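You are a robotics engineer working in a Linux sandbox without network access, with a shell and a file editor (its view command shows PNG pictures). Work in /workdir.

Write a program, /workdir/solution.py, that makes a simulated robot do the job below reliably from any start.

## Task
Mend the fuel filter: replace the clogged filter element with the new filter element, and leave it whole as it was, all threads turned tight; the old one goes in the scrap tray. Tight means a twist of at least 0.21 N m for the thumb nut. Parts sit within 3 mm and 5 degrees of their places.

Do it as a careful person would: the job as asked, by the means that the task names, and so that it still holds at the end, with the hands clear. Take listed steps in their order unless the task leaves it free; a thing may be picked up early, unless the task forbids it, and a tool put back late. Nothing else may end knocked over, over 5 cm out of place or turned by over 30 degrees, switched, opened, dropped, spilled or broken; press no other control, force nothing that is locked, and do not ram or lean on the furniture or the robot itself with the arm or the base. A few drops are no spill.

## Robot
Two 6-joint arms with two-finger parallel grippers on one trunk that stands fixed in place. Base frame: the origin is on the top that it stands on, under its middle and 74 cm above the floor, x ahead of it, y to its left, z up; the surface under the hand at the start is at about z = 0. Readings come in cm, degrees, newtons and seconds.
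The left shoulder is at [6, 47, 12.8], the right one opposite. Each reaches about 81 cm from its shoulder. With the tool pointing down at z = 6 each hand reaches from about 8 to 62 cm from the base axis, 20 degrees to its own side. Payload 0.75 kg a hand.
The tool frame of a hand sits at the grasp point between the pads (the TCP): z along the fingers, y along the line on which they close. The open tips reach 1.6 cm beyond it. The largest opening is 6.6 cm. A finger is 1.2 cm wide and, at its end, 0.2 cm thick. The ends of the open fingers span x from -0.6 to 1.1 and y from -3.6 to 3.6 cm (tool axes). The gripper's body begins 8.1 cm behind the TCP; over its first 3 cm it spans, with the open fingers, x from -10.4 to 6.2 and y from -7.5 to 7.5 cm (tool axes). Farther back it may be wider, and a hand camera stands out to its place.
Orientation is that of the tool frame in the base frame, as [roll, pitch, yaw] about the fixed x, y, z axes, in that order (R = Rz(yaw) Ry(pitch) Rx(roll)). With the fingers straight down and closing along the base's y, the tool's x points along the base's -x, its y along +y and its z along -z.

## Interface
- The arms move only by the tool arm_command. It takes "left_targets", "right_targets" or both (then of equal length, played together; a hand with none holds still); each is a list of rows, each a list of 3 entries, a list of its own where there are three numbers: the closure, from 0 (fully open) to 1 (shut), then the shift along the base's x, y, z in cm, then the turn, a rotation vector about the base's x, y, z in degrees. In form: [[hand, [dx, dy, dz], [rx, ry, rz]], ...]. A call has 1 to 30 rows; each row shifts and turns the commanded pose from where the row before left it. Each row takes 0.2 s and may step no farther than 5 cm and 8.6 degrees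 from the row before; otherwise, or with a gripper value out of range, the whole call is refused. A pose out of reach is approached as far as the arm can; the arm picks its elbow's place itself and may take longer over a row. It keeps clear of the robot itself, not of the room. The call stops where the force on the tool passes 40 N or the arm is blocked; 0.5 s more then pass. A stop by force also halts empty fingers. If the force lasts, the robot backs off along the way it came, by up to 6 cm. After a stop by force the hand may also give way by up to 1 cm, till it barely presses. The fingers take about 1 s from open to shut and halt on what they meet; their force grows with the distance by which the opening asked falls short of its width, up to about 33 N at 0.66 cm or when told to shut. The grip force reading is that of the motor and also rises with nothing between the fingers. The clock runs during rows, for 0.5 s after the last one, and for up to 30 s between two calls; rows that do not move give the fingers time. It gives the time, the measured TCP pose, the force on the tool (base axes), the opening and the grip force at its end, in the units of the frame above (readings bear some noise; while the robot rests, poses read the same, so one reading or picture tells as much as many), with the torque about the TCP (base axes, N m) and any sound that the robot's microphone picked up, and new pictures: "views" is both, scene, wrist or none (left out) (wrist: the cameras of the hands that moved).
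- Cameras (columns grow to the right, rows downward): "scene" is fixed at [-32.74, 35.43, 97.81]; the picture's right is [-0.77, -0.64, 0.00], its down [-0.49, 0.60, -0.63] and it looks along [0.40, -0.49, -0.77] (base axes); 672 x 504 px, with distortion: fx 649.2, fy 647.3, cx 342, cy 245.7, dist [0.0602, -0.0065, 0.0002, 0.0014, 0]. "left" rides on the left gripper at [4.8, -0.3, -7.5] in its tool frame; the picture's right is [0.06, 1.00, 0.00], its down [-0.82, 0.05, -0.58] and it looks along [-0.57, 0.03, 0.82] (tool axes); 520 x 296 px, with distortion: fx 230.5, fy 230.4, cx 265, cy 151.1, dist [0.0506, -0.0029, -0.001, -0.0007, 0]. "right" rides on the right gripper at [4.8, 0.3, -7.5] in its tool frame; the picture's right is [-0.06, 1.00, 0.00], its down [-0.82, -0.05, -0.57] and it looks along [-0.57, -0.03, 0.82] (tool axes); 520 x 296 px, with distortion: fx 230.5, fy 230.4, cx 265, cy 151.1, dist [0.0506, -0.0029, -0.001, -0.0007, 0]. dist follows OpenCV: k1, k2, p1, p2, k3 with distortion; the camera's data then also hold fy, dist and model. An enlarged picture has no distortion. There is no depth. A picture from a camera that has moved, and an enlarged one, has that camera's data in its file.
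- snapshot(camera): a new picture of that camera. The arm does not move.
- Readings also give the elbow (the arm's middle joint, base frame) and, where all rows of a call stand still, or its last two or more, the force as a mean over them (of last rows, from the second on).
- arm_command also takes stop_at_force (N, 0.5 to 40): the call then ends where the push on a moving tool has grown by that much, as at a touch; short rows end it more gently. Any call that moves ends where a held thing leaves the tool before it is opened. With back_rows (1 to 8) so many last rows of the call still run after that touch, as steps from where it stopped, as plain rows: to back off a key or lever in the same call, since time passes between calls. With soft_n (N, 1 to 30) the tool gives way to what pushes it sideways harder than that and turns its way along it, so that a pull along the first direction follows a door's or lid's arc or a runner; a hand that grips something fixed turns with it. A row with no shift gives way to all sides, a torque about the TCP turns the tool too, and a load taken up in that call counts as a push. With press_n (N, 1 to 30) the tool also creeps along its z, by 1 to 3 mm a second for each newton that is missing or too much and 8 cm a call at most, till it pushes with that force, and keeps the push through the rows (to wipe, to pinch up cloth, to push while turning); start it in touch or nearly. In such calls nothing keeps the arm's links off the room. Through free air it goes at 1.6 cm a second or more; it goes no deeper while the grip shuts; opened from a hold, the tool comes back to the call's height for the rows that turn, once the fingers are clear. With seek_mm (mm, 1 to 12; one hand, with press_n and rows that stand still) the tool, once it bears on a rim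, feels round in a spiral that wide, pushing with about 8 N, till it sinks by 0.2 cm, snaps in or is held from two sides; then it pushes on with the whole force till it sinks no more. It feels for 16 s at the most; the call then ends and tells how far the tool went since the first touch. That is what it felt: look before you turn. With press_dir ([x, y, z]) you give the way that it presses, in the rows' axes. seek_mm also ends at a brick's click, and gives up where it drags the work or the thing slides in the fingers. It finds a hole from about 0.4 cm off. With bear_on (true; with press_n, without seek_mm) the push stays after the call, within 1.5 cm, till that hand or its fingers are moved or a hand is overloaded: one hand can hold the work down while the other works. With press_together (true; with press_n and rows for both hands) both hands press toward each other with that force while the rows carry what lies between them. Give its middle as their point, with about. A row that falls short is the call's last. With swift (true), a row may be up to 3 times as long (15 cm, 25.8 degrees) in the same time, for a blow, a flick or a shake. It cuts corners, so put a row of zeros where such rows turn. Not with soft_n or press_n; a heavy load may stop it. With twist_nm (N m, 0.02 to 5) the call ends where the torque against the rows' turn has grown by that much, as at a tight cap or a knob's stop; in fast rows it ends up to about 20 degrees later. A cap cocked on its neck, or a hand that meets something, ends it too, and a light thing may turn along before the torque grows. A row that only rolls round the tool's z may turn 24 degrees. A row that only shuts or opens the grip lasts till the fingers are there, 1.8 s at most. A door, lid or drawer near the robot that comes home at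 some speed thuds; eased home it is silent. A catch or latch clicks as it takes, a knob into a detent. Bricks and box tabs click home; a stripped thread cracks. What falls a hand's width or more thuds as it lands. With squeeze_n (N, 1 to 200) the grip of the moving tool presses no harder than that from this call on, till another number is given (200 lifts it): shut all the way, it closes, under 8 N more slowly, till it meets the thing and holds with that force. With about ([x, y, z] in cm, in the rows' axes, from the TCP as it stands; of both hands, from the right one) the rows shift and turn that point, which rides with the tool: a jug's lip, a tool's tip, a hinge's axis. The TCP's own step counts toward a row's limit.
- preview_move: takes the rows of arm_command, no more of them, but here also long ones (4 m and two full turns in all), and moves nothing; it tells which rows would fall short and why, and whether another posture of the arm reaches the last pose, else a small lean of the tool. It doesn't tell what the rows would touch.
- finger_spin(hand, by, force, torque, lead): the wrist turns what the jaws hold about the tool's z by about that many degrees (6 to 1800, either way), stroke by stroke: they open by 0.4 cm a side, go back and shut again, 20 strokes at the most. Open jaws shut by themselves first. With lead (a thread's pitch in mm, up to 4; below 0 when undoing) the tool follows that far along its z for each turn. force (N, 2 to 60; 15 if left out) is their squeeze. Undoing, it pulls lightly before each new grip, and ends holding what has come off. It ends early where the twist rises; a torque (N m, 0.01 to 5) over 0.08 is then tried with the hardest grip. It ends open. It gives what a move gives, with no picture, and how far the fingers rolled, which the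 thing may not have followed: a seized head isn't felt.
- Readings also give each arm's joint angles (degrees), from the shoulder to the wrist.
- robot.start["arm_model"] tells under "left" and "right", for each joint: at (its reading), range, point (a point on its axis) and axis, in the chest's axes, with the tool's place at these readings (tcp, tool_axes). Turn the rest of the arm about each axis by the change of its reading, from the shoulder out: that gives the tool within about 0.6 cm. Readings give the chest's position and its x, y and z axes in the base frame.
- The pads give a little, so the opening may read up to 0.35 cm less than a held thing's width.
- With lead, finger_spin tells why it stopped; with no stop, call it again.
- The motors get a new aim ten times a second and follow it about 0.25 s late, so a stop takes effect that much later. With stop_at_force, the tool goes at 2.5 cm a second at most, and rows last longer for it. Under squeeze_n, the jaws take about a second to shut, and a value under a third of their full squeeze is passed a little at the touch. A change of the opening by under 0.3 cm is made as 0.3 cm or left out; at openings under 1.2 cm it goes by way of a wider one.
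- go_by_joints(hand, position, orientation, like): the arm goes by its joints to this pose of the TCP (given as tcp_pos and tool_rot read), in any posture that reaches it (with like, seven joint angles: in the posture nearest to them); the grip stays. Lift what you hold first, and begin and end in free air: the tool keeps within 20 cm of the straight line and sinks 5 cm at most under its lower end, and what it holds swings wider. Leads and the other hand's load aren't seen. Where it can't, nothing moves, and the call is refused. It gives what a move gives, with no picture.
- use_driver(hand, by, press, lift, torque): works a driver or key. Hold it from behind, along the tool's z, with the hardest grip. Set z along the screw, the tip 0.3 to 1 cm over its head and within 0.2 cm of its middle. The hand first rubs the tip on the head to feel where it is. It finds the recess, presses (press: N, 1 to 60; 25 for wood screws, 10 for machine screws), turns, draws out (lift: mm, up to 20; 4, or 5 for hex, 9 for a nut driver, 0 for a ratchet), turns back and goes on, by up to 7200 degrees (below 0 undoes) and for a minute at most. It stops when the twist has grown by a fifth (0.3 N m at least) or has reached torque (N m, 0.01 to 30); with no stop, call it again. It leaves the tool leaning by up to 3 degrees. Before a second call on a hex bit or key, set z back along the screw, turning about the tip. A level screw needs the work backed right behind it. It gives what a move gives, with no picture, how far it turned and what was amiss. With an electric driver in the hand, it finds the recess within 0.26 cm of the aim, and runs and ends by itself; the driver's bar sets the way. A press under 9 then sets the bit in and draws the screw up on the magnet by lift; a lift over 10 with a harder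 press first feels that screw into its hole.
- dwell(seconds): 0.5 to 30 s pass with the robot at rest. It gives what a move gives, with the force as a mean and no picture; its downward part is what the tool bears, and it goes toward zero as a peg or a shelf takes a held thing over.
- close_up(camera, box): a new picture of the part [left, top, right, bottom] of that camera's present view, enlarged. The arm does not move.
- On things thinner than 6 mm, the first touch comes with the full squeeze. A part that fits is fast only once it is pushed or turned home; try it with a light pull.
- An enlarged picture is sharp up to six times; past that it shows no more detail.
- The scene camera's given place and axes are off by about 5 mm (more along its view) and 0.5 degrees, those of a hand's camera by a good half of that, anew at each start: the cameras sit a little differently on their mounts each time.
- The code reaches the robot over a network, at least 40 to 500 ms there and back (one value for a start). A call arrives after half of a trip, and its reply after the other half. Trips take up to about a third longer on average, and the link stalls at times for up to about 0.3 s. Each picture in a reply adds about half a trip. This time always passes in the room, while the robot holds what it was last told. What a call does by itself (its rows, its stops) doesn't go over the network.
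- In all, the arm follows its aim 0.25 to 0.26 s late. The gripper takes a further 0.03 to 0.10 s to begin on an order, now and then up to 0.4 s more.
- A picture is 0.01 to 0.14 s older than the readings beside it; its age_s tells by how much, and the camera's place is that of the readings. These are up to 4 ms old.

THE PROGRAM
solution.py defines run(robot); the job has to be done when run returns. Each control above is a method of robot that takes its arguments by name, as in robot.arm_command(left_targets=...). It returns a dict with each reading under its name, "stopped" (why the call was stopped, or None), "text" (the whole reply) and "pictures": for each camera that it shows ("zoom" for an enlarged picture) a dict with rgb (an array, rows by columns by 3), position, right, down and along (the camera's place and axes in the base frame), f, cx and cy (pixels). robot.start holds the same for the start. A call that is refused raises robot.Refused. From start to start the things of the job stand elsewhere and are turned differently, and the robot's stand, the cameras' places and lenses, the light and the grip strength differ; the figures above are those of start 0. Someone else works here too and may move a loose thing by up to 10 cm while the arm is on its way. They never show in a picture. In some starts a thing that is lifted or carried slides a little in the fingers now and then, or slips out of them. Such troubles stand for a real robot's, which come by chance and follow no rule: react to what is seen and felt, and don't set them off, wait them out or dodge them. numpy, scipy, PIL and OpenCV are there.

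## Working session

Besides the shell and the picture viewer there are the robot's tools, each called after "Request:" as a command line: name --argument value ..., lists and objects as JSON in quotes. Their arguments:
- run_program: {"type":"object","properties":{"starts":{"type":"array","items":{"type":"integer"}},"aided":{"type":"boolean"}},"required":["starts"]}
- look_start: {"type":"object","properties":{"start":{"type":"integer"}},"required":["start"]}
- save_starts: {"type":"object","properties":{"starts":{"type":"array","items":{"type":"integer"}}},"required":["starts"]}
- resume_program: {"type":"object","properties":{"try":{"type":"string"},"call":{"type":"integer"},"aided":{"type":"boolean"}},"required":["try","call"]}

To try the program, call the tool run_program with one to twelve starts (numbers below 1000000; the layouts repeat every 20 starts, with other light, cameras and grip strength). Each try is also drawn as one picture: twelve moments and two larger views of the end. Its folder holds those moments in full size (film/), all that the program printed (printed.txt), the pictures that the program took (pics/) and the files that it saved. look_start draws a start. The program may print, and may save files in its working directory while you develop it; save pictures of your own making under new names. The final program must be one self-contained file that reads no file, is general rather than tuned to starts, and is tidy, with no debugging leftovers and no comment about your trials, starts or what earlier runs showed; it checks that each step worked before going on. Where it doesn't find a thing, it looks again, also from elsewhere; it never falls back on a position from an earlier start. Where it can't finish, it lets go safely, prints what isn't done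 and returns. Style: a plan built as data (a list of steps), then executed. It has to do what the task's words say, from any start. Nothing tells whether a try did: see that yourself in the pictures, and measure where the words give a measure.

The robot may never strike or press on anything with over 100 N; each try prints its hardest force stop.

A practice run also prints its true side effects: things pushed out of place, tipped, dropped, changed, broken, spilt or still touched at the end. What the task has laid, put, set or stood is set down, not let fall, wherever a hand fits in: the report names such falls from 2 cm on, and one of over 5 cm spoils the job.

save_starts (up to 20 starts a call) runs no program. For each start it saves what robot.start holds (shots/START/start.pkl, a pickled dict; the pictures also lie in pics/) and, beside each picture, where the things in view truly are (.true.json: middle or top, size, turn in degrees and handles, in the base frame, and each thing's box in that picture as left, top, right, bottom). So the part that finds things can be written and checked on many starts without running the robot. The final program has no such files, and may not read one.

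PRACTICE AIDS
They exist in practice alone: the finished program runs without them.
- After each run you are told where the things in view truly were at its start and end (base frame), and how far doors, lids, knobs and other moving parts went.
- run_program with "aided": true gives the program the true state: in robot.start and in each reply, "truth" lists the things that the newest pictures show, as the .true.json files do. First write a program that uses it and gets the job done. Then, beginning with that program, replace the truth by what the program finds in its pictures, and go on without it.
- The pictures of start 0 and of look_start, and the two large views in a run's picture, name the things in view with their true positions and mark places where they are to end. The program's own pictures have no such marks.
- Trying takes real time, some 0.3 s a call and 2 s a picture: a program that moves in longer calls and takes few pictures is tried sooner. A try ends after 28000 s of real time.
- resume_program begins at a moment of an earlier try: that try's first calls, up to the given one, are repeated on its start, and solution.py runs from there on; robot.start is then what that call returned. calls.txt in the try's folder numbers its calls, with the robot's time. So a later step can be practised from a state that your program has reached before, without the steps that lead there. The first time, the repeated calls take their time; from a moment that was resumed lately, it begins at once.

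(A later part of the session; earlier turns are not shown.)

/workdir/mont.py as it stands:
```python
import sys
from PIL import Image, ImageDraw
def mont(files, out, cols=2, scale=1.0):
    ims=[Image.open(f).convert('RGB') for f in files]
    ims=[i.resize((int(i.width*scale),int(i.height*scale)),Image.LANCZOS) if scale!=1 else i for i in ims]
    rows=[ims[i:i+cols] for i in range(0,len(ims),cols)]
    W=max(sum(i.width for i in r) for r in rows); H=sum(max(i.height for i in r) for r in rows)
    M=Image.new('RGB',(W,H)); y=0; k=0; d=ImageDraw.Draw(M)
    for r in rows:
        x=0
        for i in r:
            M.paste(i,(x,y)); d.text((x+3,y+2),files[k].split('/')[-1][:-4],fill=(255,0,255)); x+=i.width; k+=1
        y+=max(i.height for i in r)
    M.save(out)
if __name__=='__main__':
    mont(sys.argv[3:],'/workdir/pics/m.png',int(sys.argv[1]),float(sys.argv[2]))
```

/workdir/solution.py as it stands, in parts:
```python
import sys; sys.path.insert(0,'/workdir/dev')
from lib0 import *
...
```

View /workdir/pics/m.png

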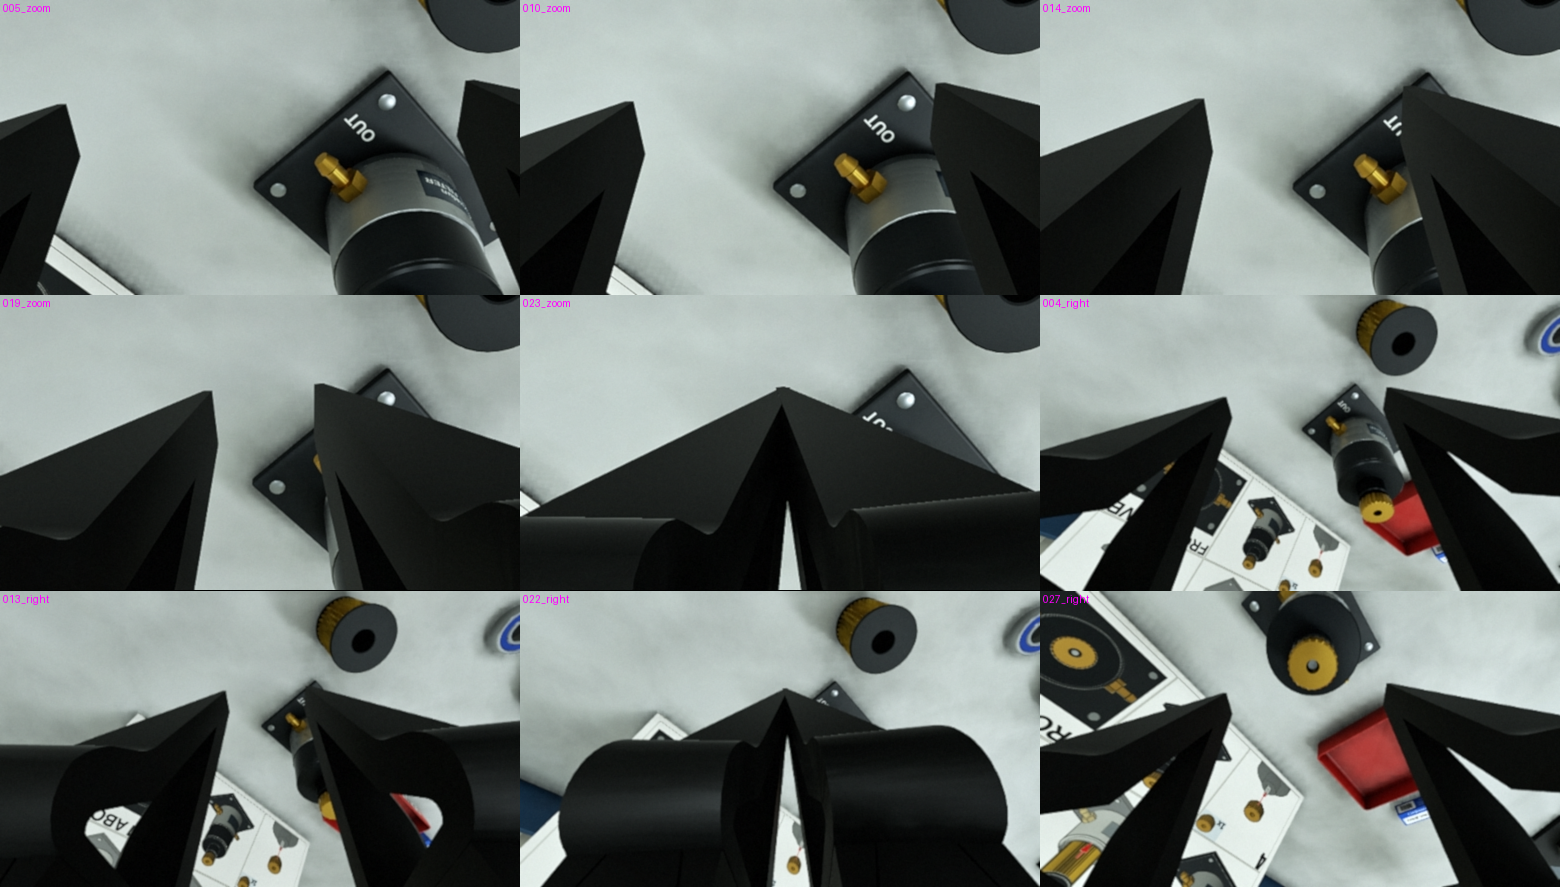

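```bash
cd /workdir; cat > dev/trk.py <<'E'
import numpy as np, cv2
from scipy.spatial.transform import Rotation as Rot
def unit(v): return v/(np.linalg.norm(v,axis=-1,keepdims=True)+1e-12)
def frame(R=np.eye(3),p=(0,0,0)):
    T=np.eye(4); T[:3,:3]=R; T[:3,3]=p; return T
def apply(T,P): return np.asarray(P)@T[:3,:3].T+T[:3,3]
inv=np.linalg.inv
def cam_frame(pic):
    R=np.array([pic['right'],pic['down'],pic['along']]).T
    u,_,vt=np.linalg.svd(R); return frame(u@vt,pic['position'])
def pix(pic,d):
    z=np.maximum(d[...,2],0.5); x=d[...,0]/z; y=d[...,1]/z
    if 'dist' in pic:
        k1,k2,p1,p2,k3=pic['dist']; r2=np.minimum(x*x+y*y,4); s=1+k1*r2+k2*r2*r2
        x,y=x*s+2*p1*x*y+p2*(r2+2*x*x), y*s+p1*(r2+2*y*y)+2*p2*x*y
    return np.stack([pic['f']*x+pic['cx'],pic.get('fy',pic['f'])*y+pic['cy']],-1)
DARK,BRASS,BRIGHT,ANY,HOLE=range(5)
def lathe_edges(prof,c,n=72):
    """prof rows: r,z,tone of the segment that follows, mark. c camera in the frame."""
    pr=np.array([p[:2] for p in prof],float); d=np.diff(pr,axis=0); nn=unit(np.c_[-d[:,1],d[:,0]])
    out=[]
    for i in range(1,len(prof)-1):
        r,z=pr[i]
        if r<1e-6: continue
        m=max(24,int(n*np.sqrt(r/3.7))); th=(np.arange(m)+.5)*2*np.pi/m; cs,sn=np.cos(th),np.sin(th)
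        P=np.c_[r*cs,r*sn,np.full(m,z)]; v=c-P; rad=v[:,0]*cs+v[:,1]*sn
        f1=nn[i-1,0]*rad+nn[i-1,1]*v[:,2]>0; f2=nn[i,0]*rad+nn[i,1]*v[:,2]>0
        convex=d[i-1,0]*d[i,1]-d[i-1,1]*d[i,0]<-1e-9
        mark=prof[i][3] if len(prof[i])>3 else None
        Tn=np.c_[-sn,cs,np.zeros(m)]
        if mark is not None:   # the tone lies on the side of the segment that follows
            if mark<0: continue
            k=f1|f2; tone=mark
            a=np.where(f2[:,None],-unit(d[i]),unit(d[i-1])*-1)
        else:
            if not convex: continue
            k=f1!=f2; tone=prof[i][2]; a=np.tile(nn[i-1]+nn[i],(m,1))
            if tone is None: continue
        O=np.c_[a[:,0]*cs,a[:,0]*sn,a[:,1]]
        out.append(np.c_[P,Tn,O,np.full(m,tone),np.full(m,i)][k])
    rho=np.hypot(c[0],c[1]); ph=np.arctan2(c[1],c[0])
    for i in range(len(prof)-1):
        L=np.linalg.norm(d[i])
        if nn[i,0]<0.3 or L<0.5 or prof[i][2] is None: continue
        q=(pr[i,0]-nn[i,1]*(c[2]-pr[i,1])/nn[i,0])/max(rho,1e-6)
        if abs(q)>=0.97: continue
        m=max(2,int(L/0.35)); t=(np.arange(m)+.5)/m; r=pr[i,0]+t*d[i,0]; z=pr[i,1]+t*d[i,1]
        for s in (1,-1):
            th=ph+s*np.arccos(q); cs,sn=np.cos(th),np.sin(th)
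            out.append(np.c_[r*cs,r*sn,z,np.tile([d[i,0]*cs/L,d[i,0]*sn/L,d[i,1]/L,nn[i,0]*cs,nn[i,0]*sn,nn[i,1],prof[i][2],100+i],(m,1))])
    return np.vstack(out)
def lathe_hides(prof,c,P,eps=0.06):
    pr=np.array([p[:2] for p in prof],float); v=c-P; L=np.linalg.norm(v,axis=1); v=v/L[:,None]; hid=np.zeros(len(P),bool)
    for (r0,z0),(r1,z1) in zip(pr[:-1],pr[1:]):
        if abs(z1-z0)<1e-9:
            t=(z0-P[:,2])/np.where(abs(v[:,2])<1e-9,1e-9,v[:,2]); r=np.hypot(P[:,0]+t*v[:,0],P[:,1]+t*v[:,1])
            hid|=(t>eps)&(t<L)&(r>=min(r0,r1))&(r<=max(r0,r1))
        else:
            k=(r1-r0)/(z1-z0); e=r0+k*(P[:,2]-z0)
            a=v[:,0]**2+v[:,1]**2-(k*v[:,2])**2; b=P[:,0]*v[:,0]+P[:,1]*v[:,1]-e*k*v[:,2]; cc=P[:,0]**2+P[:,1]**2-e*e
            D=b*b-a*cc; s=np.sqrt(np.maximum(D,0)); a=np.where(abs(a)<1e-9,1e-9,a)
            for t in ((-b-s)/a,(-b+s)/a):
                z=P[:,2]+t*v[:,2]; hid|=(D>1e-6)&(t>eps)&(t<L)&(z>=min(z0,z1))&(z<=max(z0,z1))
    return hid
def channels(pic):
    if 'ch' not in pic:
        im=cv2.GaussianBlur(pic['rgb'].astype(np.float32),(0,0),0.8)
        lum=im.mean(2); pic['ch']=np.dstack([lum,im[...,0]-im[...,2]])
    return pic['ch']
def find_edges(pic,uv,nrm,tone,reach):
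    """offset along the outward normal of the best edge, and its strength"""
    ch=channels(pic); s=np.arange(-reach-2,reach+2.01,0.5); tg=np.c_[-nrm[:,1],nrm[:,0]]; pro=0
    for o in (-1.5,0,1.5):
        Q=(uv[:,None]+s[None,:,None]*nrm[:,None]+o*tg[:,None]).astype(np.float32)
        pro=pro+cv2.remap(ch,Q[...,0],Q[...,1],cv2.INTER_LINEAR,borderMode=cv2.BORDER_REPLICATE)/3
    g=pro[:,4:]-pro[:,:-4]; mid=(pro[:,4:,0]+pro[:,:-4,0])/2; s=s[2:-2]; t=tone[:,None]
    raw=np.where((t==DARK)|(t==HOLE),g[...,0],np.where(t==BRASS,-g[...,1],np.where(t==BRIGHT,-g[...,0],abs(g[...,0]))))
    sc=np.where(t==BRASS,raw/60,raw/(mid+25)*1.5)
    pk=np.zeros_like(sc); pk[:,1:-1]=np.where((raw[:,1:-1]>=raw[:,:-2])&(raw[:,1:-1]>raw[:,2:]),sc[:,1:-1],0)
    j=np.clip(np.argmax(np.minimum(pk,0.6)*np.exp(-0.5*(s/reach)**2),1),1,len(s)-2); i=np.arange(len(uv))
    a,b,c=raw[i,j-1],raw[i,j],raw[i,j+1]
    return s[j]+0.5*np.clip(0.5*(a-c)/np.minimum(a-2*b+c,-1e-6),-1,1),pk[i,j]
E
cat > dev/geo.py <<'E'
import sys; sys.path.insert(0,'/workdir/dev')
from trk import *
import pickle
from scipy.optimize import least_squares
G0=dict(nr=1.6,ntop=1.52,nch=0.08,nh=0.43,nz=13.2,kr=1.6,cr=3.7,cz=10.8,cch=0.15,br=3.8,bz=6.8,pz=0.8,pa=6.5,pb=5.5,ra=5.3,rb=4.3,rr=0.45,rz=0.85)
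def prof(g):
    return [(0,13.8,None),(g['nh'],13.8,None,-1),(g['nh'],14.4,BRASS,BRASS),(g['ntop'],14.4,BRASS),(g['nr'],14.4-g['nch'],BRASS),(g['nr'],g['nz'],BRASS),(0.9,g['nz'],None),(0.9,12.6,None),
      (g['kr']-.1,12.6,None),(g['kr'],12.5,DARK),(g['kr'],g['cz'],DARK),(g['cr']-g['cch'],g['cz'],DARK),(g['cr'],g['cz']-g['cch'],DARK),(g['cr'],g['bz'],None,BRIGHT),(g['br'],g['bz'],ANY,-1),(g['br'],g['pz'],None,DARK),(g['br']+.3,g['pz'],None,-1),(0,0,None)]
def plate(g,c):
    out=[]
    for k,(n,t,a,b) in enumerate((((1,0),(0,1),g['pa'],g['pb']),((-1,0),(0,1),g['pa'],g['pb']),((0,1),(1,0),g['pb'],g['pa']),((0,-1),(1,0),g['pb'],g['pa']))):
        n=np.array(n+(0,),float); t=np.array(t+(0,),float); s=np.linspace(-1,1,24)*(b-0.5)
        z=0 if c@n>a else g['pz']-0.05
        P=n*a+s[:,None]*t+[0,0,z]; out.append(np.c_[P,np.tile(np.r_[t,n,DARK,200+k],(24,1))])
    th=np.arange(12)*np.pi/6; u=np.c_[np.cos(th),np.sin(th),0*th]
    for a in (1,-1):
        for b in (1,-1):
            out.append(np.c_[[a*g['ra'],b*g['rb'],g['rz']]+g['rr']*u,-u[:,1],u[:,0],0*th,u,np.full(12,BRIGHT),np.full(12,300)])
    return np.vstack(out)
def edges(g,c): return np.vstack([lathe_edges(prof(g),c),plate(g,c)])
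def observe(pic,E,T,reach,hid):
    P=apply(T,E[:,:3]); uv=pix(pic,P); tg=unit(pix(pic,apply(T,E[:,:3]+.01*E[:,3:6]))-uv); n=np.c_[-tg[:,1],tg[:,0]]
    n*=np.sign(np.sum(n*(pix(pic,apply(T,E[:,:3]+.01*E[:,6:9]))-uv),1))[:,None]
    H,W=pic['rgb'].shape[:2]; ok=~hid&(uv>3).all(1)&(uv<[W-4,H-4]).all(1)
    off,st=find_edges(pic,uv,n,E[:,9].astype(int),reach)
    return uv,n,off,st,ok
def step(x): return frame(Rot.from_rotvec(x[3:6]).as_matrix(),x[:3])
def track(pic,T,g,reaches=(20,14,10,6,4,3,2,2),search=60):
    H,W=pic['rgb'].shape[:2]
    if search:
        c=inv(T)[:3,3]; E=edges(g,c); hid=lathe_hides(prof(g),c,E[:,:3]); uv,n,_,_,ok=observe(pic,E,T,2,hid)
        ch=cv2.GaussianBlur(channels(pic),(0,0),2.5); gx=cv2.Sobel(ch,-1,1,0)/8; gy=cv2.Sobel(ch,-1,0,1)/8
        k=~hid&(E[:,10]<200); uv,n,t=uv[k],n[k],E[k,9]
        sh=np.stack(np.meshgrid(*[np.arange(-search,search+1,3)]*2),-1).reshape(-1,2); Q=(uv[None]+sh[:,None]).astype(np.float32)
        d=cv2.remap(gx,Q[...,0],Q[...,1],cv2.INTER_LINEAR)*n[None,:,:1]+cv2.remap(gy,Q[...,0],Q[...,1],cv2.INTER_LINEAR)*n[None,:,1:]
        s=np.where(t==DARK,d[...,0],np.where(t==BRASS,-d[...,1]*2,0)); b=sh[np.argmax(np.clip(s,-2,5).sum(1))]
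        ctr=apply(T,[0,0,12.]); T=frame(Rot.align_vectors([unit(ctr+np.r_[b*ctr[2]/pic['f'],0])],[unit(ctr)])[0].as_matrix())@T
    for reach in reaches:
        c=inv(T)[:3,3]; E=edges(g,c); hid=lathe_hides(prof(g),c,E[:,:3]); uv,n,off,st,ok=observe(pic,E,T,reach,hid)
        k=ok&(st>0.08); tgt=uv+off[:,None]*n; w=np.sqrt(np.minimum(st[k]/0.4,1))
        C=frame(p=(0,0,9))
        f=lambda x: np.r_[w*np.sum((pix(pic,apply(T@C@step(x)@inv(C),E[k,:3]))-tgt[k])*n[k],1),x[:3]*reach*.3,x[3:]*reach*10]
        r=least_squares(f,np.zeros(6),loss='cauchy',f_scale=max(0.5,reach/5)); T=T@C@step(r.x)@inv(C)
    return T,dict(E=E,k=k,ok=ok,tgt=tgt,n=n,w=w,uv=uv,c=c,res=r.fun[:-6])
def draw(pic,o,name,s=2):
    im=cv2.resize(np.ascontiguousarray(pic['rgb'][...,::-1]),None,fx=s,fy=s,interpolation=cv2.INTER_CUBIC)
    for u,k in zip(o['uv'][o['ok']],o['k'][o['ok']]): cv2.circle(im,tuple(int(round(v)) for v in (u+.5)*s-.5),1,(0,255,0) if k else (0,0,255),-1)
    cv2.imwrite(name,im)
if __name__=='__main__':
    obs=[]; g=dict(G0)
    for run,F in (('005_start10',(27,5,0)),('006_start9',(27,-15,0))):
        for i,s in enumerate(pickle.load(open(f'/workdir/runs/{run}/shots.pkl','rb'))):
            pic=s['pic']
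            if s['tag']=='f' or 'dist' in pic or (run[2]=='5' and i==4): continue
            W=frame(Rot.from_euler('z',-90,degrees=True).as_matrix(),F)
            obs.append([run,i,s,inv(cam_frame(pic))@W,W])
    for it in range(4):
        O=[]
        for o in obs:
            o[3],ob=track(o[2]['pic'],o[3],g,**({} if it==0 else dict(search=0,reaches=(12,8,5,3,3)) if it<3 else dict(search=0,reaches=(3,2)))); O.append(ob)
            draw(o[2]['pic'],ob,f'/workdir/pics/t_{o[0][:3]}_{o[1]:02d}.png',1)
        keys=[k for k in g if k not in('nch','cch','cr')]
        # linear in the shape parameters
        D=[]
        for o,ob in zip(obs,O):
            J=[]
            for k in keys:
                E2=edges({**g,k:g[k]+1e-7},ob['c']); J.append((E2[:,:3]-ob['E'][:,:3])[ob['k']]/1e-7 if len(E2)==len(ob['E']) else 0*ob['E'][ob['k'],:3])
            D.append(np.stack(J,-1))
        def f(x):
            R=[]
            for j,(o,ob) in enumerate(zip(obs,O)):
                k=ob['k']; P=ob['E'][k,:3]+D[j]@x[:len(keys)]
                R.append(ob['w']*np.sum((pix(o[2]['pic'],apply(o[3]@step(x[len(keys)+6*j:][:6]),P))-ob['tgt'][k])*ob['n'][k],1))
            return np.concatenate(R+[x[:len(keys)]*2])
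        r=least_squares(f,np.zeros(len(keys)+6*len(obs)),loss='cauchy',f_scale=1.0 if it<2 else .5,max_nfev=25)
        for j,k in enumerate(keys): g[k]+=r.x[j]
        for j,o in enumerate(obs): o[3]=o[3]@step(r.x[len(keys)+6*j:][:6])
        print({k:round(float(v),3) for k,v in g.items()},np.median(abs(r.fun)))
    pickle.dump((g,obs),open('/workdir/dev/geo.pkl','wb'))
E
time python3 dev/geo.py; python3 mont.py 3 1 pics/t_005_0[23].png pics/t_005_{06,08,10,12,16}.png pics/t_006_{11,13,15}.png
```

```text
{'nr': 1.61, 'ntop': 1.527, 'nch': 0.08, 'nh': 0.426, 'nz': 13.194, 'kr': 1.596, 'cr': 3.7, 'cz': 10.82, 'cch': 0.15, 'br': 3.833, 'bz': 6.8, 'pz': 0.777, 'pa': 6.513, 'pb': 5.453, 'ra': 5.325, 'rb': 4.121, 'rr': 0.438, 'rz': 0.792} 0.27556236358060937
{'nr': 1.61, 'ntop': 1.526, 'nch': 0.08, 'nh': 0.426, 'nz': 13.177, 'kr': 1.596, 'cr': 3.7, 'cz': 10.824, 'cch': 0.15, 'br': 3.835, 'bz': 6.681, 'pz': 0.743, 'pa': 6.521, 'pb': 5.382, 'ra': 5.445, 'rb': 3.952, 'rr': 0.445, 'rz': 0.79} 0.24893525263982236
{'nr': 1.607, 'ntop': 1.523, 'nch': 0.08, 'nh': 0.425, 'nz': 13.173, 'kr': 1.596, 'cr': 3.7, 'cz': 10.816, 'cch': 0.15, 'br': 3.837, 'bz': 6.681, 'pz': 0.667, 'pa': 6.541, 'pb': 5.365, 'ra': 5.456, 'rb': 3.93, 'rr': 0.446, 'rz': 0.806} 0.24426509910073424
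{'nr': 1.608, 'ntop': 1.524, 'nch': 0.08, 'nh': 0.425, 'nz': 13.173, 'kr': 1.597, 'cr': 3.7, 'cz': 10.818, 'cch': 0.15, 'br': 3.836, 'bz': 6.682, 'pz': 0.674, 'pa': 6.541, 'pb': 5.357, 'ra': 5.458, 'rb': 3.928, 'rr': 0.446, 'rz': 0.808} 0.231122168605066
real	0m19.533s
user	0m28.351s
sys	0m0.391s
```

View /workdir/pics/m.png

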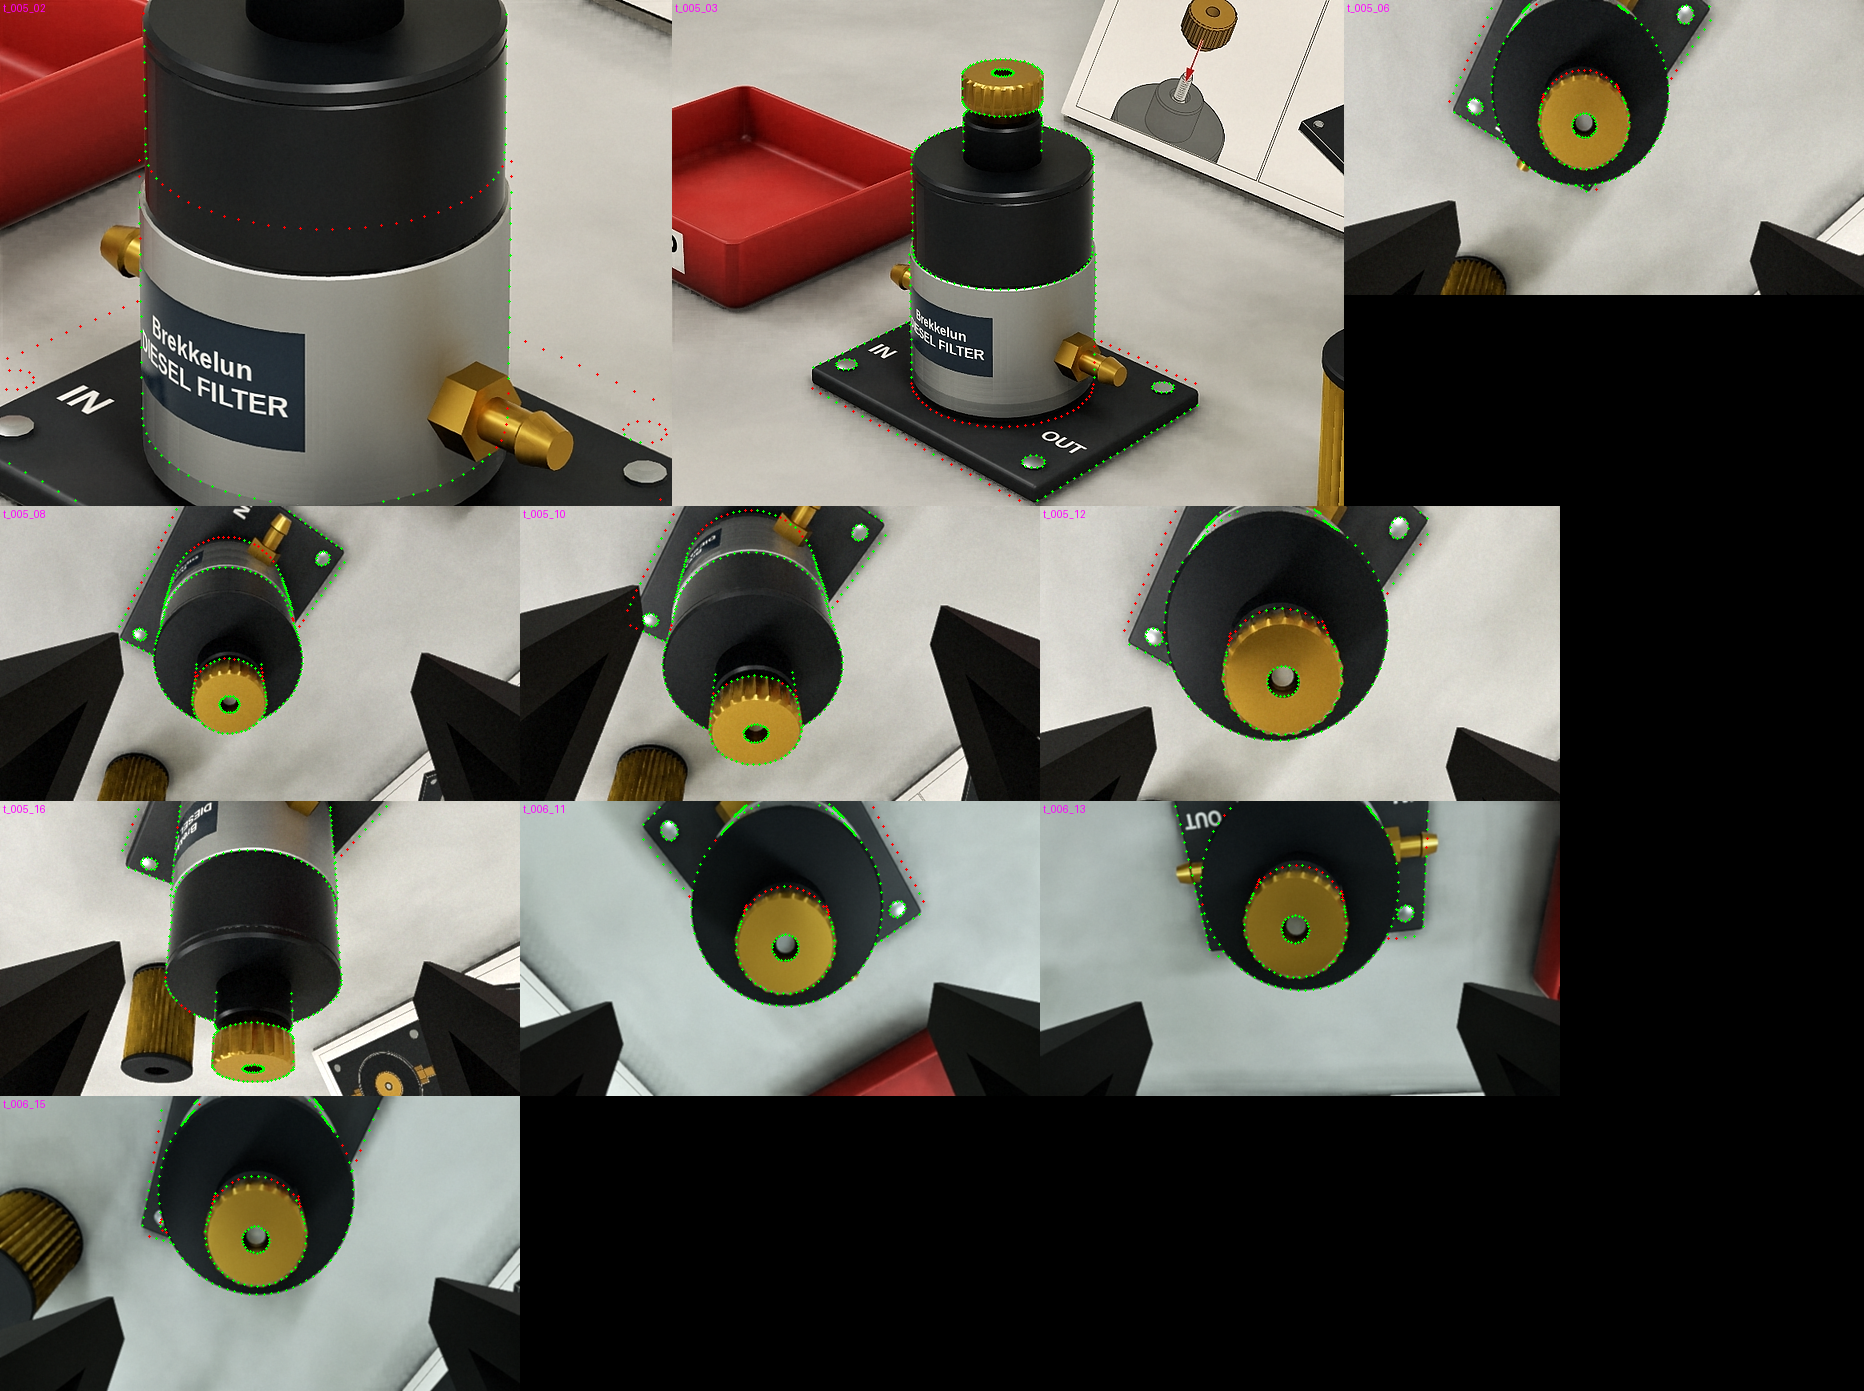

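```bash
cd /workdir; sed -i "s/pb=5.5,ra=5.3,rb=4.3/pb=5.0,ra=5.45,rb=3.95,bf=1.2/; s/bz=6.8,/bz=6.7,/; s/(g\['br'\],g\['pz'\],None,DARK),(g\['br'\]+.3,g\['pz'\],None,-1)/(g['br'],g['bf'],None,DARK),(g['br']+.01,g['pz'],None,-1)/; s/i==4)/i in(1,2,4))/" dev/geo.py; python3 dev/geo.py | tail -1; cat > dev/err.py <<'E'
from trk import *
import pickle
np.set_printoptions(precision=2,suppress=True,linewidth=200)
g,obs=pickle.load(open('/workdir/dev/geo.pkl','rb'))
for run,i,s,T,W in obs:
    if s['cam']=='scene': continue
    h=s['cam']; r=s['r']; H=frame(Rot.from_euler('xyz',r[h+'_tool_rot'],degrees=True).as_matrix(),r[h+'_tcp_pos'])
    X=inv(H)@cam_frame(s['pic']); Ht=W@inv(T)@inv(X)
    E=inv(H)@Ht
    print(run[:3],i,H[:3,3],'world dp',Ht[:3,3]-H[:3,3],'dr',Rot.from_matrix(Ht[:3,:3]@H[:3,:3].T).as_rotvec(degrees=True),'tool dp',E[:3,3],'dr',Rot.from_matrix(E[:3,:3]).as_rotvec(degrees=True),r[h+'_joint angles'][4:])
print(X)
E
python3 dev/err.py
```

```text
{'nr': 1.606, 'ntop': 1.526, 'nch': 0.08, 'nh': 0.425, 'nz': 13.18, 'kr': 1.58, 'cr': 3.7, 'cz': 10.819, 'cch': 0.15, 'br': 3.833, 'bz': 6.695, 'pz': 0.646, 'pa': 6.544, 'pb': 5.032, 'ra': 5.444, 'rb': 3.941, 'bf': 1.105, 'rr': 0.447, 'rz': 0.82} 0.20311239515121668
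005 6 [26.99  4.92 24.01] world dp [ 0.11 -0.06  0.  ] dr [ 1.81 -3.72  3.47] tool dp [-0.1   0.07 -0.  ] dr [-4.13 -0.04 -3.47] [0.2, 101.9, -0.2]
005 8 [24.29 10.45 24.  ] world dp [0.2  0.1  0.07] dr [ 1.83 -3.83  2.97] tool dp [ 0.    0.22 -0.07] dr [-4.24 -0.06 -2.99] [0.1, 95.3, -0.4]
005 10 [24.12 10.39 18.98] world dp [ 0.24  0.14 -0.01] dr [ 1.73 -3.81  2.21] tool dp [0.02 0.28 0.01] dr [-4.19 -0.14 -2.18] [-0.1, 85.0, 0.1]
005 12 [27.03  4.91 19.06] world dp [ 0.16  0.   -0.04] dr [ 1.86 -3.77  2.71] tool dp [-0.07  0.14  0.04] dr [-4.2  -0.03 -2.71] [-0.1, 91.8, 0.2]
005 14 [27.06  5.   15.58] world dp [ 0.16  0.04 -0.08] dr [ 1.9  -3.73  2.19] tool dp [-0.04  0.16  0.08] dr [-4.18  0.02 -2.2 ] [0.0, 85.4, 0.0]
005 16 [23.03 13.15 17.08] world dp [-0.12  0.13 -0.27] dr [ 0.86 -1.96  0.22] tool dp [ 0.29 -0.05  0.15] dr [-1.96 -0.11  0.88] [0.5, 42.5, -0.7]
006 11 [ 26.95 -15.41  22.  ] world dp [0.07 0.34 0.2 ] dr [-0.38 -1.75 -0.27] tool dp [-0.32  0.13 -0.2 ] dr [ 1.67 -0.65  0.28] [-0.2, 89.6, -0.2]
006 13 [ 27.22 -14.8   21.79] world dp [0.07 0.18 0.2 ] dr [-0.9  -1.74 -0.3 ] tool dp [-0.07  0.17 -0.21] dr [ 0.82 -1.77  0.33] [-1.0, 90.2, 59.9]
006 15 [ 27.2  -14.71  21.77] world dp [-0.03  0.06  0.19] dr [-1.12 -1.18 -0.34] tool dp [ 0.06 -0.   -0.19] dr [-0.54 -1.53  0.35] [-1.2, 89.9, 120.5]
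006 17 [ 26.74 -14.88  21.97] world dp [0.09 0.17 0.16] dr [-0.96 -1.67 -0.35] tool dp [-0.07  0.17 -0.17] dr [ 0.84 -1.73  0.39] [1.0, 90.6, 60.4]
006 19 [ 26.84 -14.94  21.98] world dp [0.04 0.33 0.17] dr [-0.4  -1.76 -0.3 ] tool dp [-0.29  0.15 -0.17] dr [ 1.69 -0.64  0.32] [1.3, 90.5, -0.3]
006 21 [ 27.03 -15.03  21.98] world dp [-0.12  0.42  0.16] dr [-0.11 -1.29 -0.31] tool dp [-0.43 -0.07 -0.16] dr [1.11 0.67 0.31] [1.2, 90.4, -60.6]
006 23 [ 27.04 -15.29  22.15] world dp [-0.26  0.25  0.2 ] dr [-0.31 -0.83 -0.36] tool dp [-0.28 -0.23 -0.19] dr [-0.25  0.85  0.37] [1.3, 91.1, -120.7]
006 25 [ 27.22 -15.06  22.09] world dp [-0.1   0.42  0.21] dr [-0.05 -1.29 -0.28] tool dp [-0.41 -0.1  -0.22] dr [1.12 0.64 0.31] [-1.3, 90.1, -60.6]
006 27 [ 27.03 -14.98  22.08] world dp [0.05 0.35 0.21] dr [-0.35 -1.79 -0.28] tool dp [-0.32  0.14 -0.22] dr [ 1.68 -0.68  0.31] [-1.2, 90.3, 0.5]
[[-0.06 -0.82 -0.57  4.77]
 [ 1.   -0.05 -0.04  0.21]
 [ 0.   -0.58  0.82 -7.48]
 [ 0.    0.    0.    1.  ]]
```

```bash
cd /workdir; cat > dev/cal.py <<'E'
from geo import *
np.set_printoptions(precision=3,suppress=True,linewidth=200)
g,obs=pickle.load(open('/workdir/dev/geo.pkl','rb'))
J=[0,1,3,4,5,6]
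def mkfk(m):
    at=np.array(m['at'])[J]; P=np.array(m['point'])[J]+[0,0,12.8]; A=unit(np.array(m['axis'])[J])
    u,_,vt=np.linalg.svd(np.array(m['tool_axes']).T); T0=frame(u@vt,np.array(m['tcp'])+[0,0,12.8])
    def fk(q):
        T=np.eye(4)
        for a,p,d in zip(A,P,q-at):
            R=Rot.from_rotvec(a*d,degrees=True).as_matrix(); T=T@frame(R,p-R@p)
        return T@T0
    return fk
def vec(T): return np.r_[T[:3,3],Rot.from_matrix(T[:3,:3]).as_rotvec(degrees=True)]
def mat(x): return frame(Rot.from_rotvec(x[3:],degrees=True).as_matrix(),x[:3])
def rd(s):
    h=s['cam']; r=s['r']; return frame(Rot.from_euler('xyz',r[h+'_tool_rot'],degrees=True).as_matrix(),r[h+'_tcp_pos']),np.array(r[h+'_joint angles'])[J]
for run,st in (('005_start10',10),('006_start9',9)):
    O=[o for o in obs if o[0]==run and o[2]['cam']!='scene']; h=O[0][2]['cam']
    fk=mkfk(pickle.load(open(f'/workdir/shots/{st}/start.pkl','rb'))['arm_model'][h])
    print('fk err',[np.round(vec(inv(rd(o[2])[0])@fk(rd(o[2])[1])),2) for o in O[::3]])
    print('mounts',[vec(inv(rd(o[2])[0])@cam_frame(o[2]['pic'])) for o in O[::3]])
    X0=inv(rd(O[0][2])[0])@cam_frame(O[0][2]['pic'])
    def f(x):
        R=[]
        for _,i,s,T,W in O:
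            H,q=rd(s); Ht=fk(q+x[:6])@inv(fk(q))@H
            R.append(vec(inv(W@frame(p=(0,0,10)))@Ht@mat(x[6:12])@inv(H)@cam_frame(s['pic'])@T@frame(p=(0,0,10)))/[.03,.03,.03,.1,.1,.1])
        return np.concatenate(R+[x[:6]/4,x[6:9]/.2,x[9:]/.3])
    r=least_squares(f,np.zeros(12)); print(run,r.x); print(r.fun[:-12].reshape(-1,6)*[.03,.03,.03,.1,.1,.1])
mount=mat(r.x[6:12])
S=[s for s in pickle.load(open('/workdir/runs/006_start9/shots.pkl','rb')) if s['tag']=='f' and 'dist' not in s['pic']][:4]
S+=[o[2] for o in O[1:4]]
def fedges(p,w):
    A,B,C,D,E_=p.reshape(5,3); out=[]
    for sg in (1,-1):
        for a,b,o in ((A,B,(0,-1,1)),(B,C,(-1,-1,0)),(D,E_,(1,0,1))):
            t=np.linspace(.12,.9,14)[:,None]; m=np.array([1,sg,1]); P=(a+t*(b-a)+[0,w/2,0])*m
            out.append(np.c_[P,np.tile(np.r_[unit(b-a)*m,np.array(o)*m,DARK,0],(14,1))])
    return np.vstack(out)
p0=np.array([.6,0,1.6,-.6,0,1.6,-1.1,.15,-1.0,.6,.2,1.6,1.1,1.5,-1.0]); p=p0.copy()
Ts=[inv(mount@inv(rd(s)[0])@cam_frame(s['pic'])) for s in S]; dz=0
for reach in (25,18,12,8,5,3,2):
    ob=[]
    for s,T in zip(S,Ts):
        E=fedges(p,s['r']['right_width']); uv,n,off,st,ok=observe(s['pic'],E,T,reach,np.zeros(len(E),bool)); ob.append((uv+off[:,None]*n,n,ok&(st>.4),uv,ok))
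    f=lambda p: np.concatenate([np.sum((pix(s['pic'],apply(T,fedges(p,s['r']['right_width'])[:,:3]))-t)*n,1)[k] for s,T,(t,n,k,_,_) in zip(S,Ts,ob)]+[(p-p0)*2])
    r=least_squares(f,p,loss='cauchy',f_scale=max(.5,reach/4)); p=r.x
print(p.reshape(5,3),np.median(abs(r.fun)),[s['r']['right_width'] for s in S])
for i,(s,(t,n,k,uv,ok)) in enumerate(zip(S,ob)): draw(s['pic'],dict(uv=uv,ok=ok,k=k),f'/workdir/pics/f{i}.png',1)
E
python3 dev/cal.py; python3 mont.py 3 1 pics/f[0-5].png
```

```text
fk err [array([ 0.02,  0.  ,  0.02, -0.01, -0.04,  0.  ]), array([ 0.02, -0.01, -0.03, -0.  ,  0.06, -0.04])]
mounts [array([  4.735,  -0.277,  -7.649, -28.179, -26.406,  83.572]), array([  4.696,  -0.289,  -7.691, -28.042, -26.391,  83.593])]
005_start10 [ 1.502  0.246  0.274 -4.554 -0.354  4.019  0.076 -0.191 -0.248  0.355 -0.012 -0.032]
[[-0.052  0.008 -0.058 -0.012 -0.019 -0.014]
 [ 0.009  0.068 -0.094 -0.043 -0.01  -0.053]
 [ 0.015  0.009 -0.019 -0.043  0.047 -0.072]
 [-0.035 -0.018 -0.009  0.034 -0.055 -0.064]
 [-0.029 -0.041  0.029  0.06  -0.078 -0.069]
 [ 0.013 -0.057  0.162 -0.196  0.084  0.217]]
fk err [array([-0.03, -0.04,  0.02,  0.  ,  0.05, -0.06]), array([-0.03,  0.  , -0.02, -0.03, -0.09,  0.05]), array([ 0.03,  0.01,  0.02, -0.05, -0.02,  0.14])]
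mounts [array([  4.699,   0.139,  -7.544, -26.764, -28.621,  90.188]), array([  4.632,   0.203,  -7.521, -26.926, -28.66 ,  90.164]), array([  4.873,   0.321,  -7.495, -26.84 , -28.465,  90.278])]
006_start9 [ 0.994  0.164 -0.589 -1.369  0.267  1.302 -0.176 -0.043  0.015  0.299 -0.454  0.008]
[[-0.002 -0.011 -0.003 -0.005 -0.008 -0.027]
 [-0.003  0.014 -0.002 -0.026  0.006 -0.01 ]
 [-0.003 -0.005  0.012  0.032  0.018  0.015]
 [ 0.007  0.004  0.017  0.012  0.005  0.054]
 [-0.003  0.008  0.004 -0.022 -0.024 -0.007]
 [ 0.019  0.003  0.015  0.009  0.009 -0.008]
 [-0.02   0.002 -0.02  -0.024 -0.021  0.033]
 [ 0.005 -0.012 -0.013  0.036  0.02  -0.023]
 [ 0.    -0.002 -0.01  -0.012  0.    -0.026]]
[[ 0.584  0.11   1.536]
 [-0.487  0.225  2.012]
 [-0.947  0.372 -1.011]
 [ 0.386  1.588  1.511]
 [ 1.591  0.601 -0.916]] 0.5759110255032774 [6.6, 5.01, 3.3, 1.71, 6.6, 6.6, 6.6]
```

View /workdir/pics/m.png

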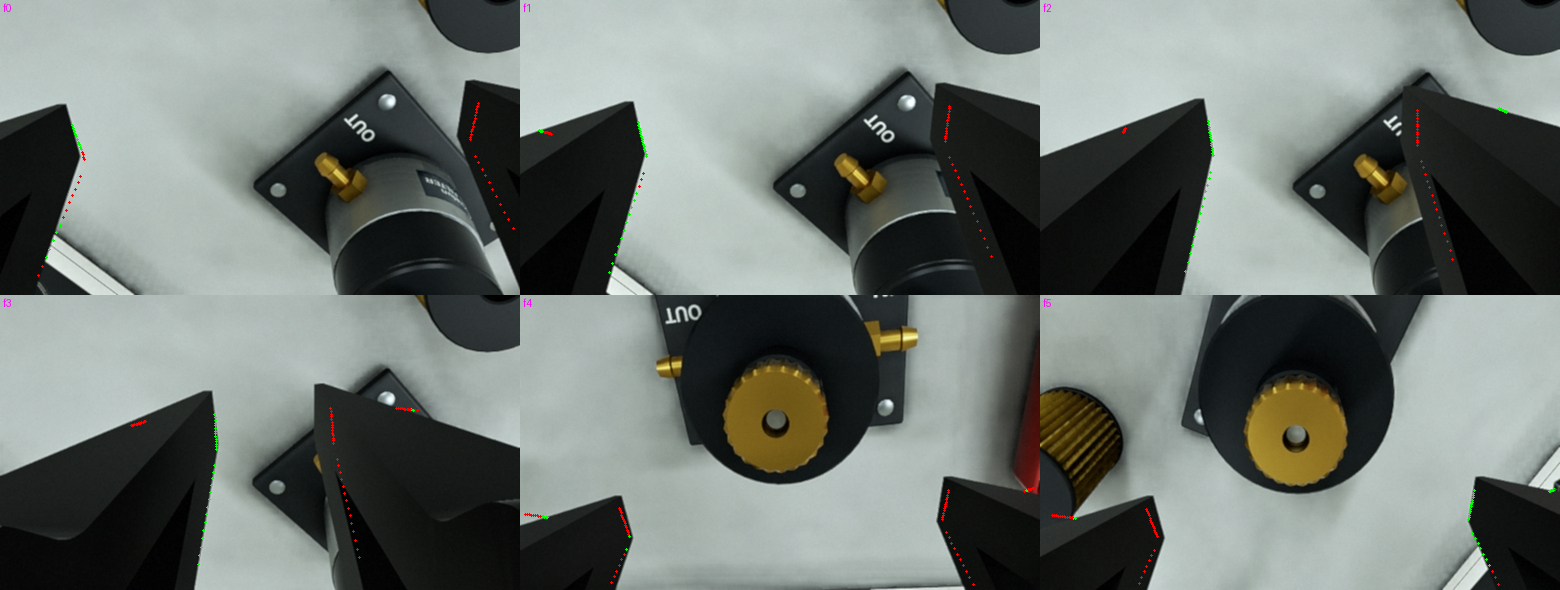

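```bash
cd /workdir; python3 - <<'E'
s=open('dev/cal.py').read()
s=s.replace("Ts=[inv(mount@inv(rd(s)[0])@cam_frame(s['pic'])) for s in S]; dz=0","""st=pickle.load(open('/workdir/shots/9/start.pkl','rb')); X=inv(rd(dict(cam='right',r=st))[0])@cam_frame(st['pictures']['right']); print(vec(X)); Ts=[inv(mount@X) for s in S]
print([np.round(vec(inv(rd(dict(cam=h,r=st))[0])@cam_frame(st['pictures'][h])),2) for st in [pickle.load(open(f'/workdir/shots/{i}/start.pkl','rb')) for i in (0,1,2)] for h in ('left','right')])""")
s=s.replace("p0=np.array([.6,0,1.6,-.6,0,1.6,-1.1,.15,-1.0,.6,.2,1.6,1.1,1.5,-1.0])","p0=np.array([.6,0,1.6,-.6,0,1.6,-1.0,.15,-1.0,.6,.2,1.6,1.3,2.0,-0.4])")
open('dev/cal.py','w').write(s)
E
python3 dev/cal.py | tail -7; python3 mont.py 3 1 pics/f[0-5].png
```

```text
[  4.644   0.227  -7.519 -26.866 -28.675  90.216]
[array([  4.72,  -0.3 ,  -7.63, -28.07, -26.55,  83.63]), array([  4.63,   0.32,  -7.5 , -26.79, -28.58,  90.22]), array([  4.75,  -0.22,  -7.67, -28.08, -26.48,  83.65]), array([  4.87,   0.34,  -7.53, -26.92, -28.52,  90.26]), array([  4.74,  -0.34,  -7.64, -28.07, -26.5 ,  83.62]), array([  4.67,   0.34,  -7.53, -26.91, -28.58,  90.16])]
[[ 0.6    0.044  1.577]
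 [-0.205  0.042  1.568]
 [-1.147  0.309 -0.944]
 [ 0.808  0.062  1.576]
 [ 1.219  0.96  -0.443]] 0.1420248944485122 [6.6, 5.01, 3.3, 1.71, 6.6, 6.6, 6.6]
```

View /workdir/pics/m.png

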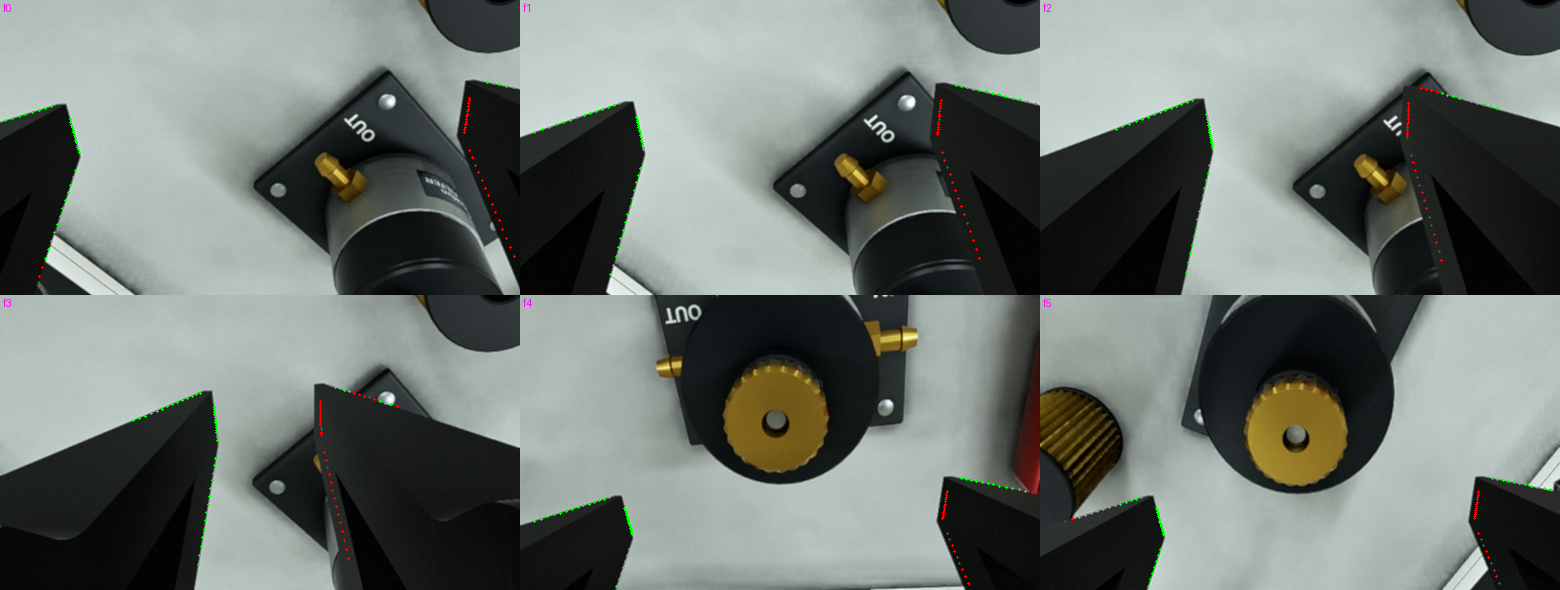

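```bash
cd /workdir; cat > dev/t1.py <<'E'
from geo import *
np.set_printoptions(precision=2,suppress=True,linewidth=200)
def vec(T): return np.r_[T[:3,3],Rot.from_matrix(T[:3,:3]).as_rotvec(degrees=True)]
def rd(h,r): return frame(Rot.from_euler('xyz',r[h+'_tool_rot'],degrees=True).as_matrix(),r[h+'_tcp_pos'])
for s in pickle.load(open('/workdir/runs/006_start9/shots.pkl','rb'))[::2]:
    print(s['tag'],s['r']['right_tool_rot'][2],vec(inv(rd('right',s['r']))@cam_frame(s['pic'])))
for h in ('left','right'):
    A=np.array([vec(inv(rd(h,st))@cam_frame(st['pictures'][h])) for st in [pickle.load(open(f'/workdir/shots/{i}/start.pkl','rb')) for i in range(20)]]); print(A.mean(0),A.std(0)); print(A[:,0])
print([ (st['pictures']['left']['f'],st['pictures']['left']['cx']) for st in [pickle.load(open(f'/workdir/shots/{i}/start.pkl','rb')) for i in range(6)]])
E
python3 dev/t1.py
```

```text
f -130.6 [  4.72   0.15  -7.52 -26.76 -28.61  90.25]
f -130.5 [  4.72   0.16  -7.51 -26.82 -28.67  90.24]
f -130.4 [  4.75   0.15  -7.53 -26.8  -28.64  90.24]
f -130.3 [  4.75   0.15  -7.51 -26.79 -28.63  90.24]
f -130.2 [  4.73   0.16  -7.51 -26.79 -28.63  90.2 ]
w -123.4 [  4.71   0.13  -7.53 -26.77 -28.61  90.19]
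w 177.2 [  4.62   0.23  -7.51 -26.99 -28.6   90.23]
w 116.8 [  4.63   0.37  -7.54 -26.95 -28.59  90.33]
w 176.2 [  4.63   0.2   -7.52 -26.92 -28.66  90.17]
w -123.4 [  4.76   0.12  -7.53 -26.78 -28.59  90.04]
w -63.4 [  4.91   0.23  -7.51 -26.78 -28.49  90.16]
w -3.5 [  4.87   0.32  -7.48 -26.84 -28.46  90.29]
w -62.4 [  4.89   0.24  -7.48 -26.61 -28.52  90.41]
w -123.2 [  4.77   0.2   -7.48 -26.76 -28.66  90.34]
[  4.77  -0.28  -7.65 -28.09 -26.47  83.62] [0.03 0.04 0.03 0.06 0.07 0.05]
[4.72 4.75 4.74 4.82 4.8  4.81 4.75 4.8  4.81 4.76 4.75 4.76 4.8  4.76 4.77 4.72 4.78 4.82 4.74 4.84]
[  4.76   0.26  -7.52 -26.88 -28.54  90.2 ] [0.09 0.06 0.02 0.05 0.08 0.06]
[4.63 4.87 4.67 4.84 4.88 4.84 4.83 4.8  4.86 4.64 4.66 4.67 4.78 4.85 4.75 4.72 4.62 4.8  4.64 4.75]
[(230.5, 265.0), (230.5, 265.0), (230.5, 265.0), (230.5, 265.0), (230.5, 265.0), (230.5, 265.0)]
```

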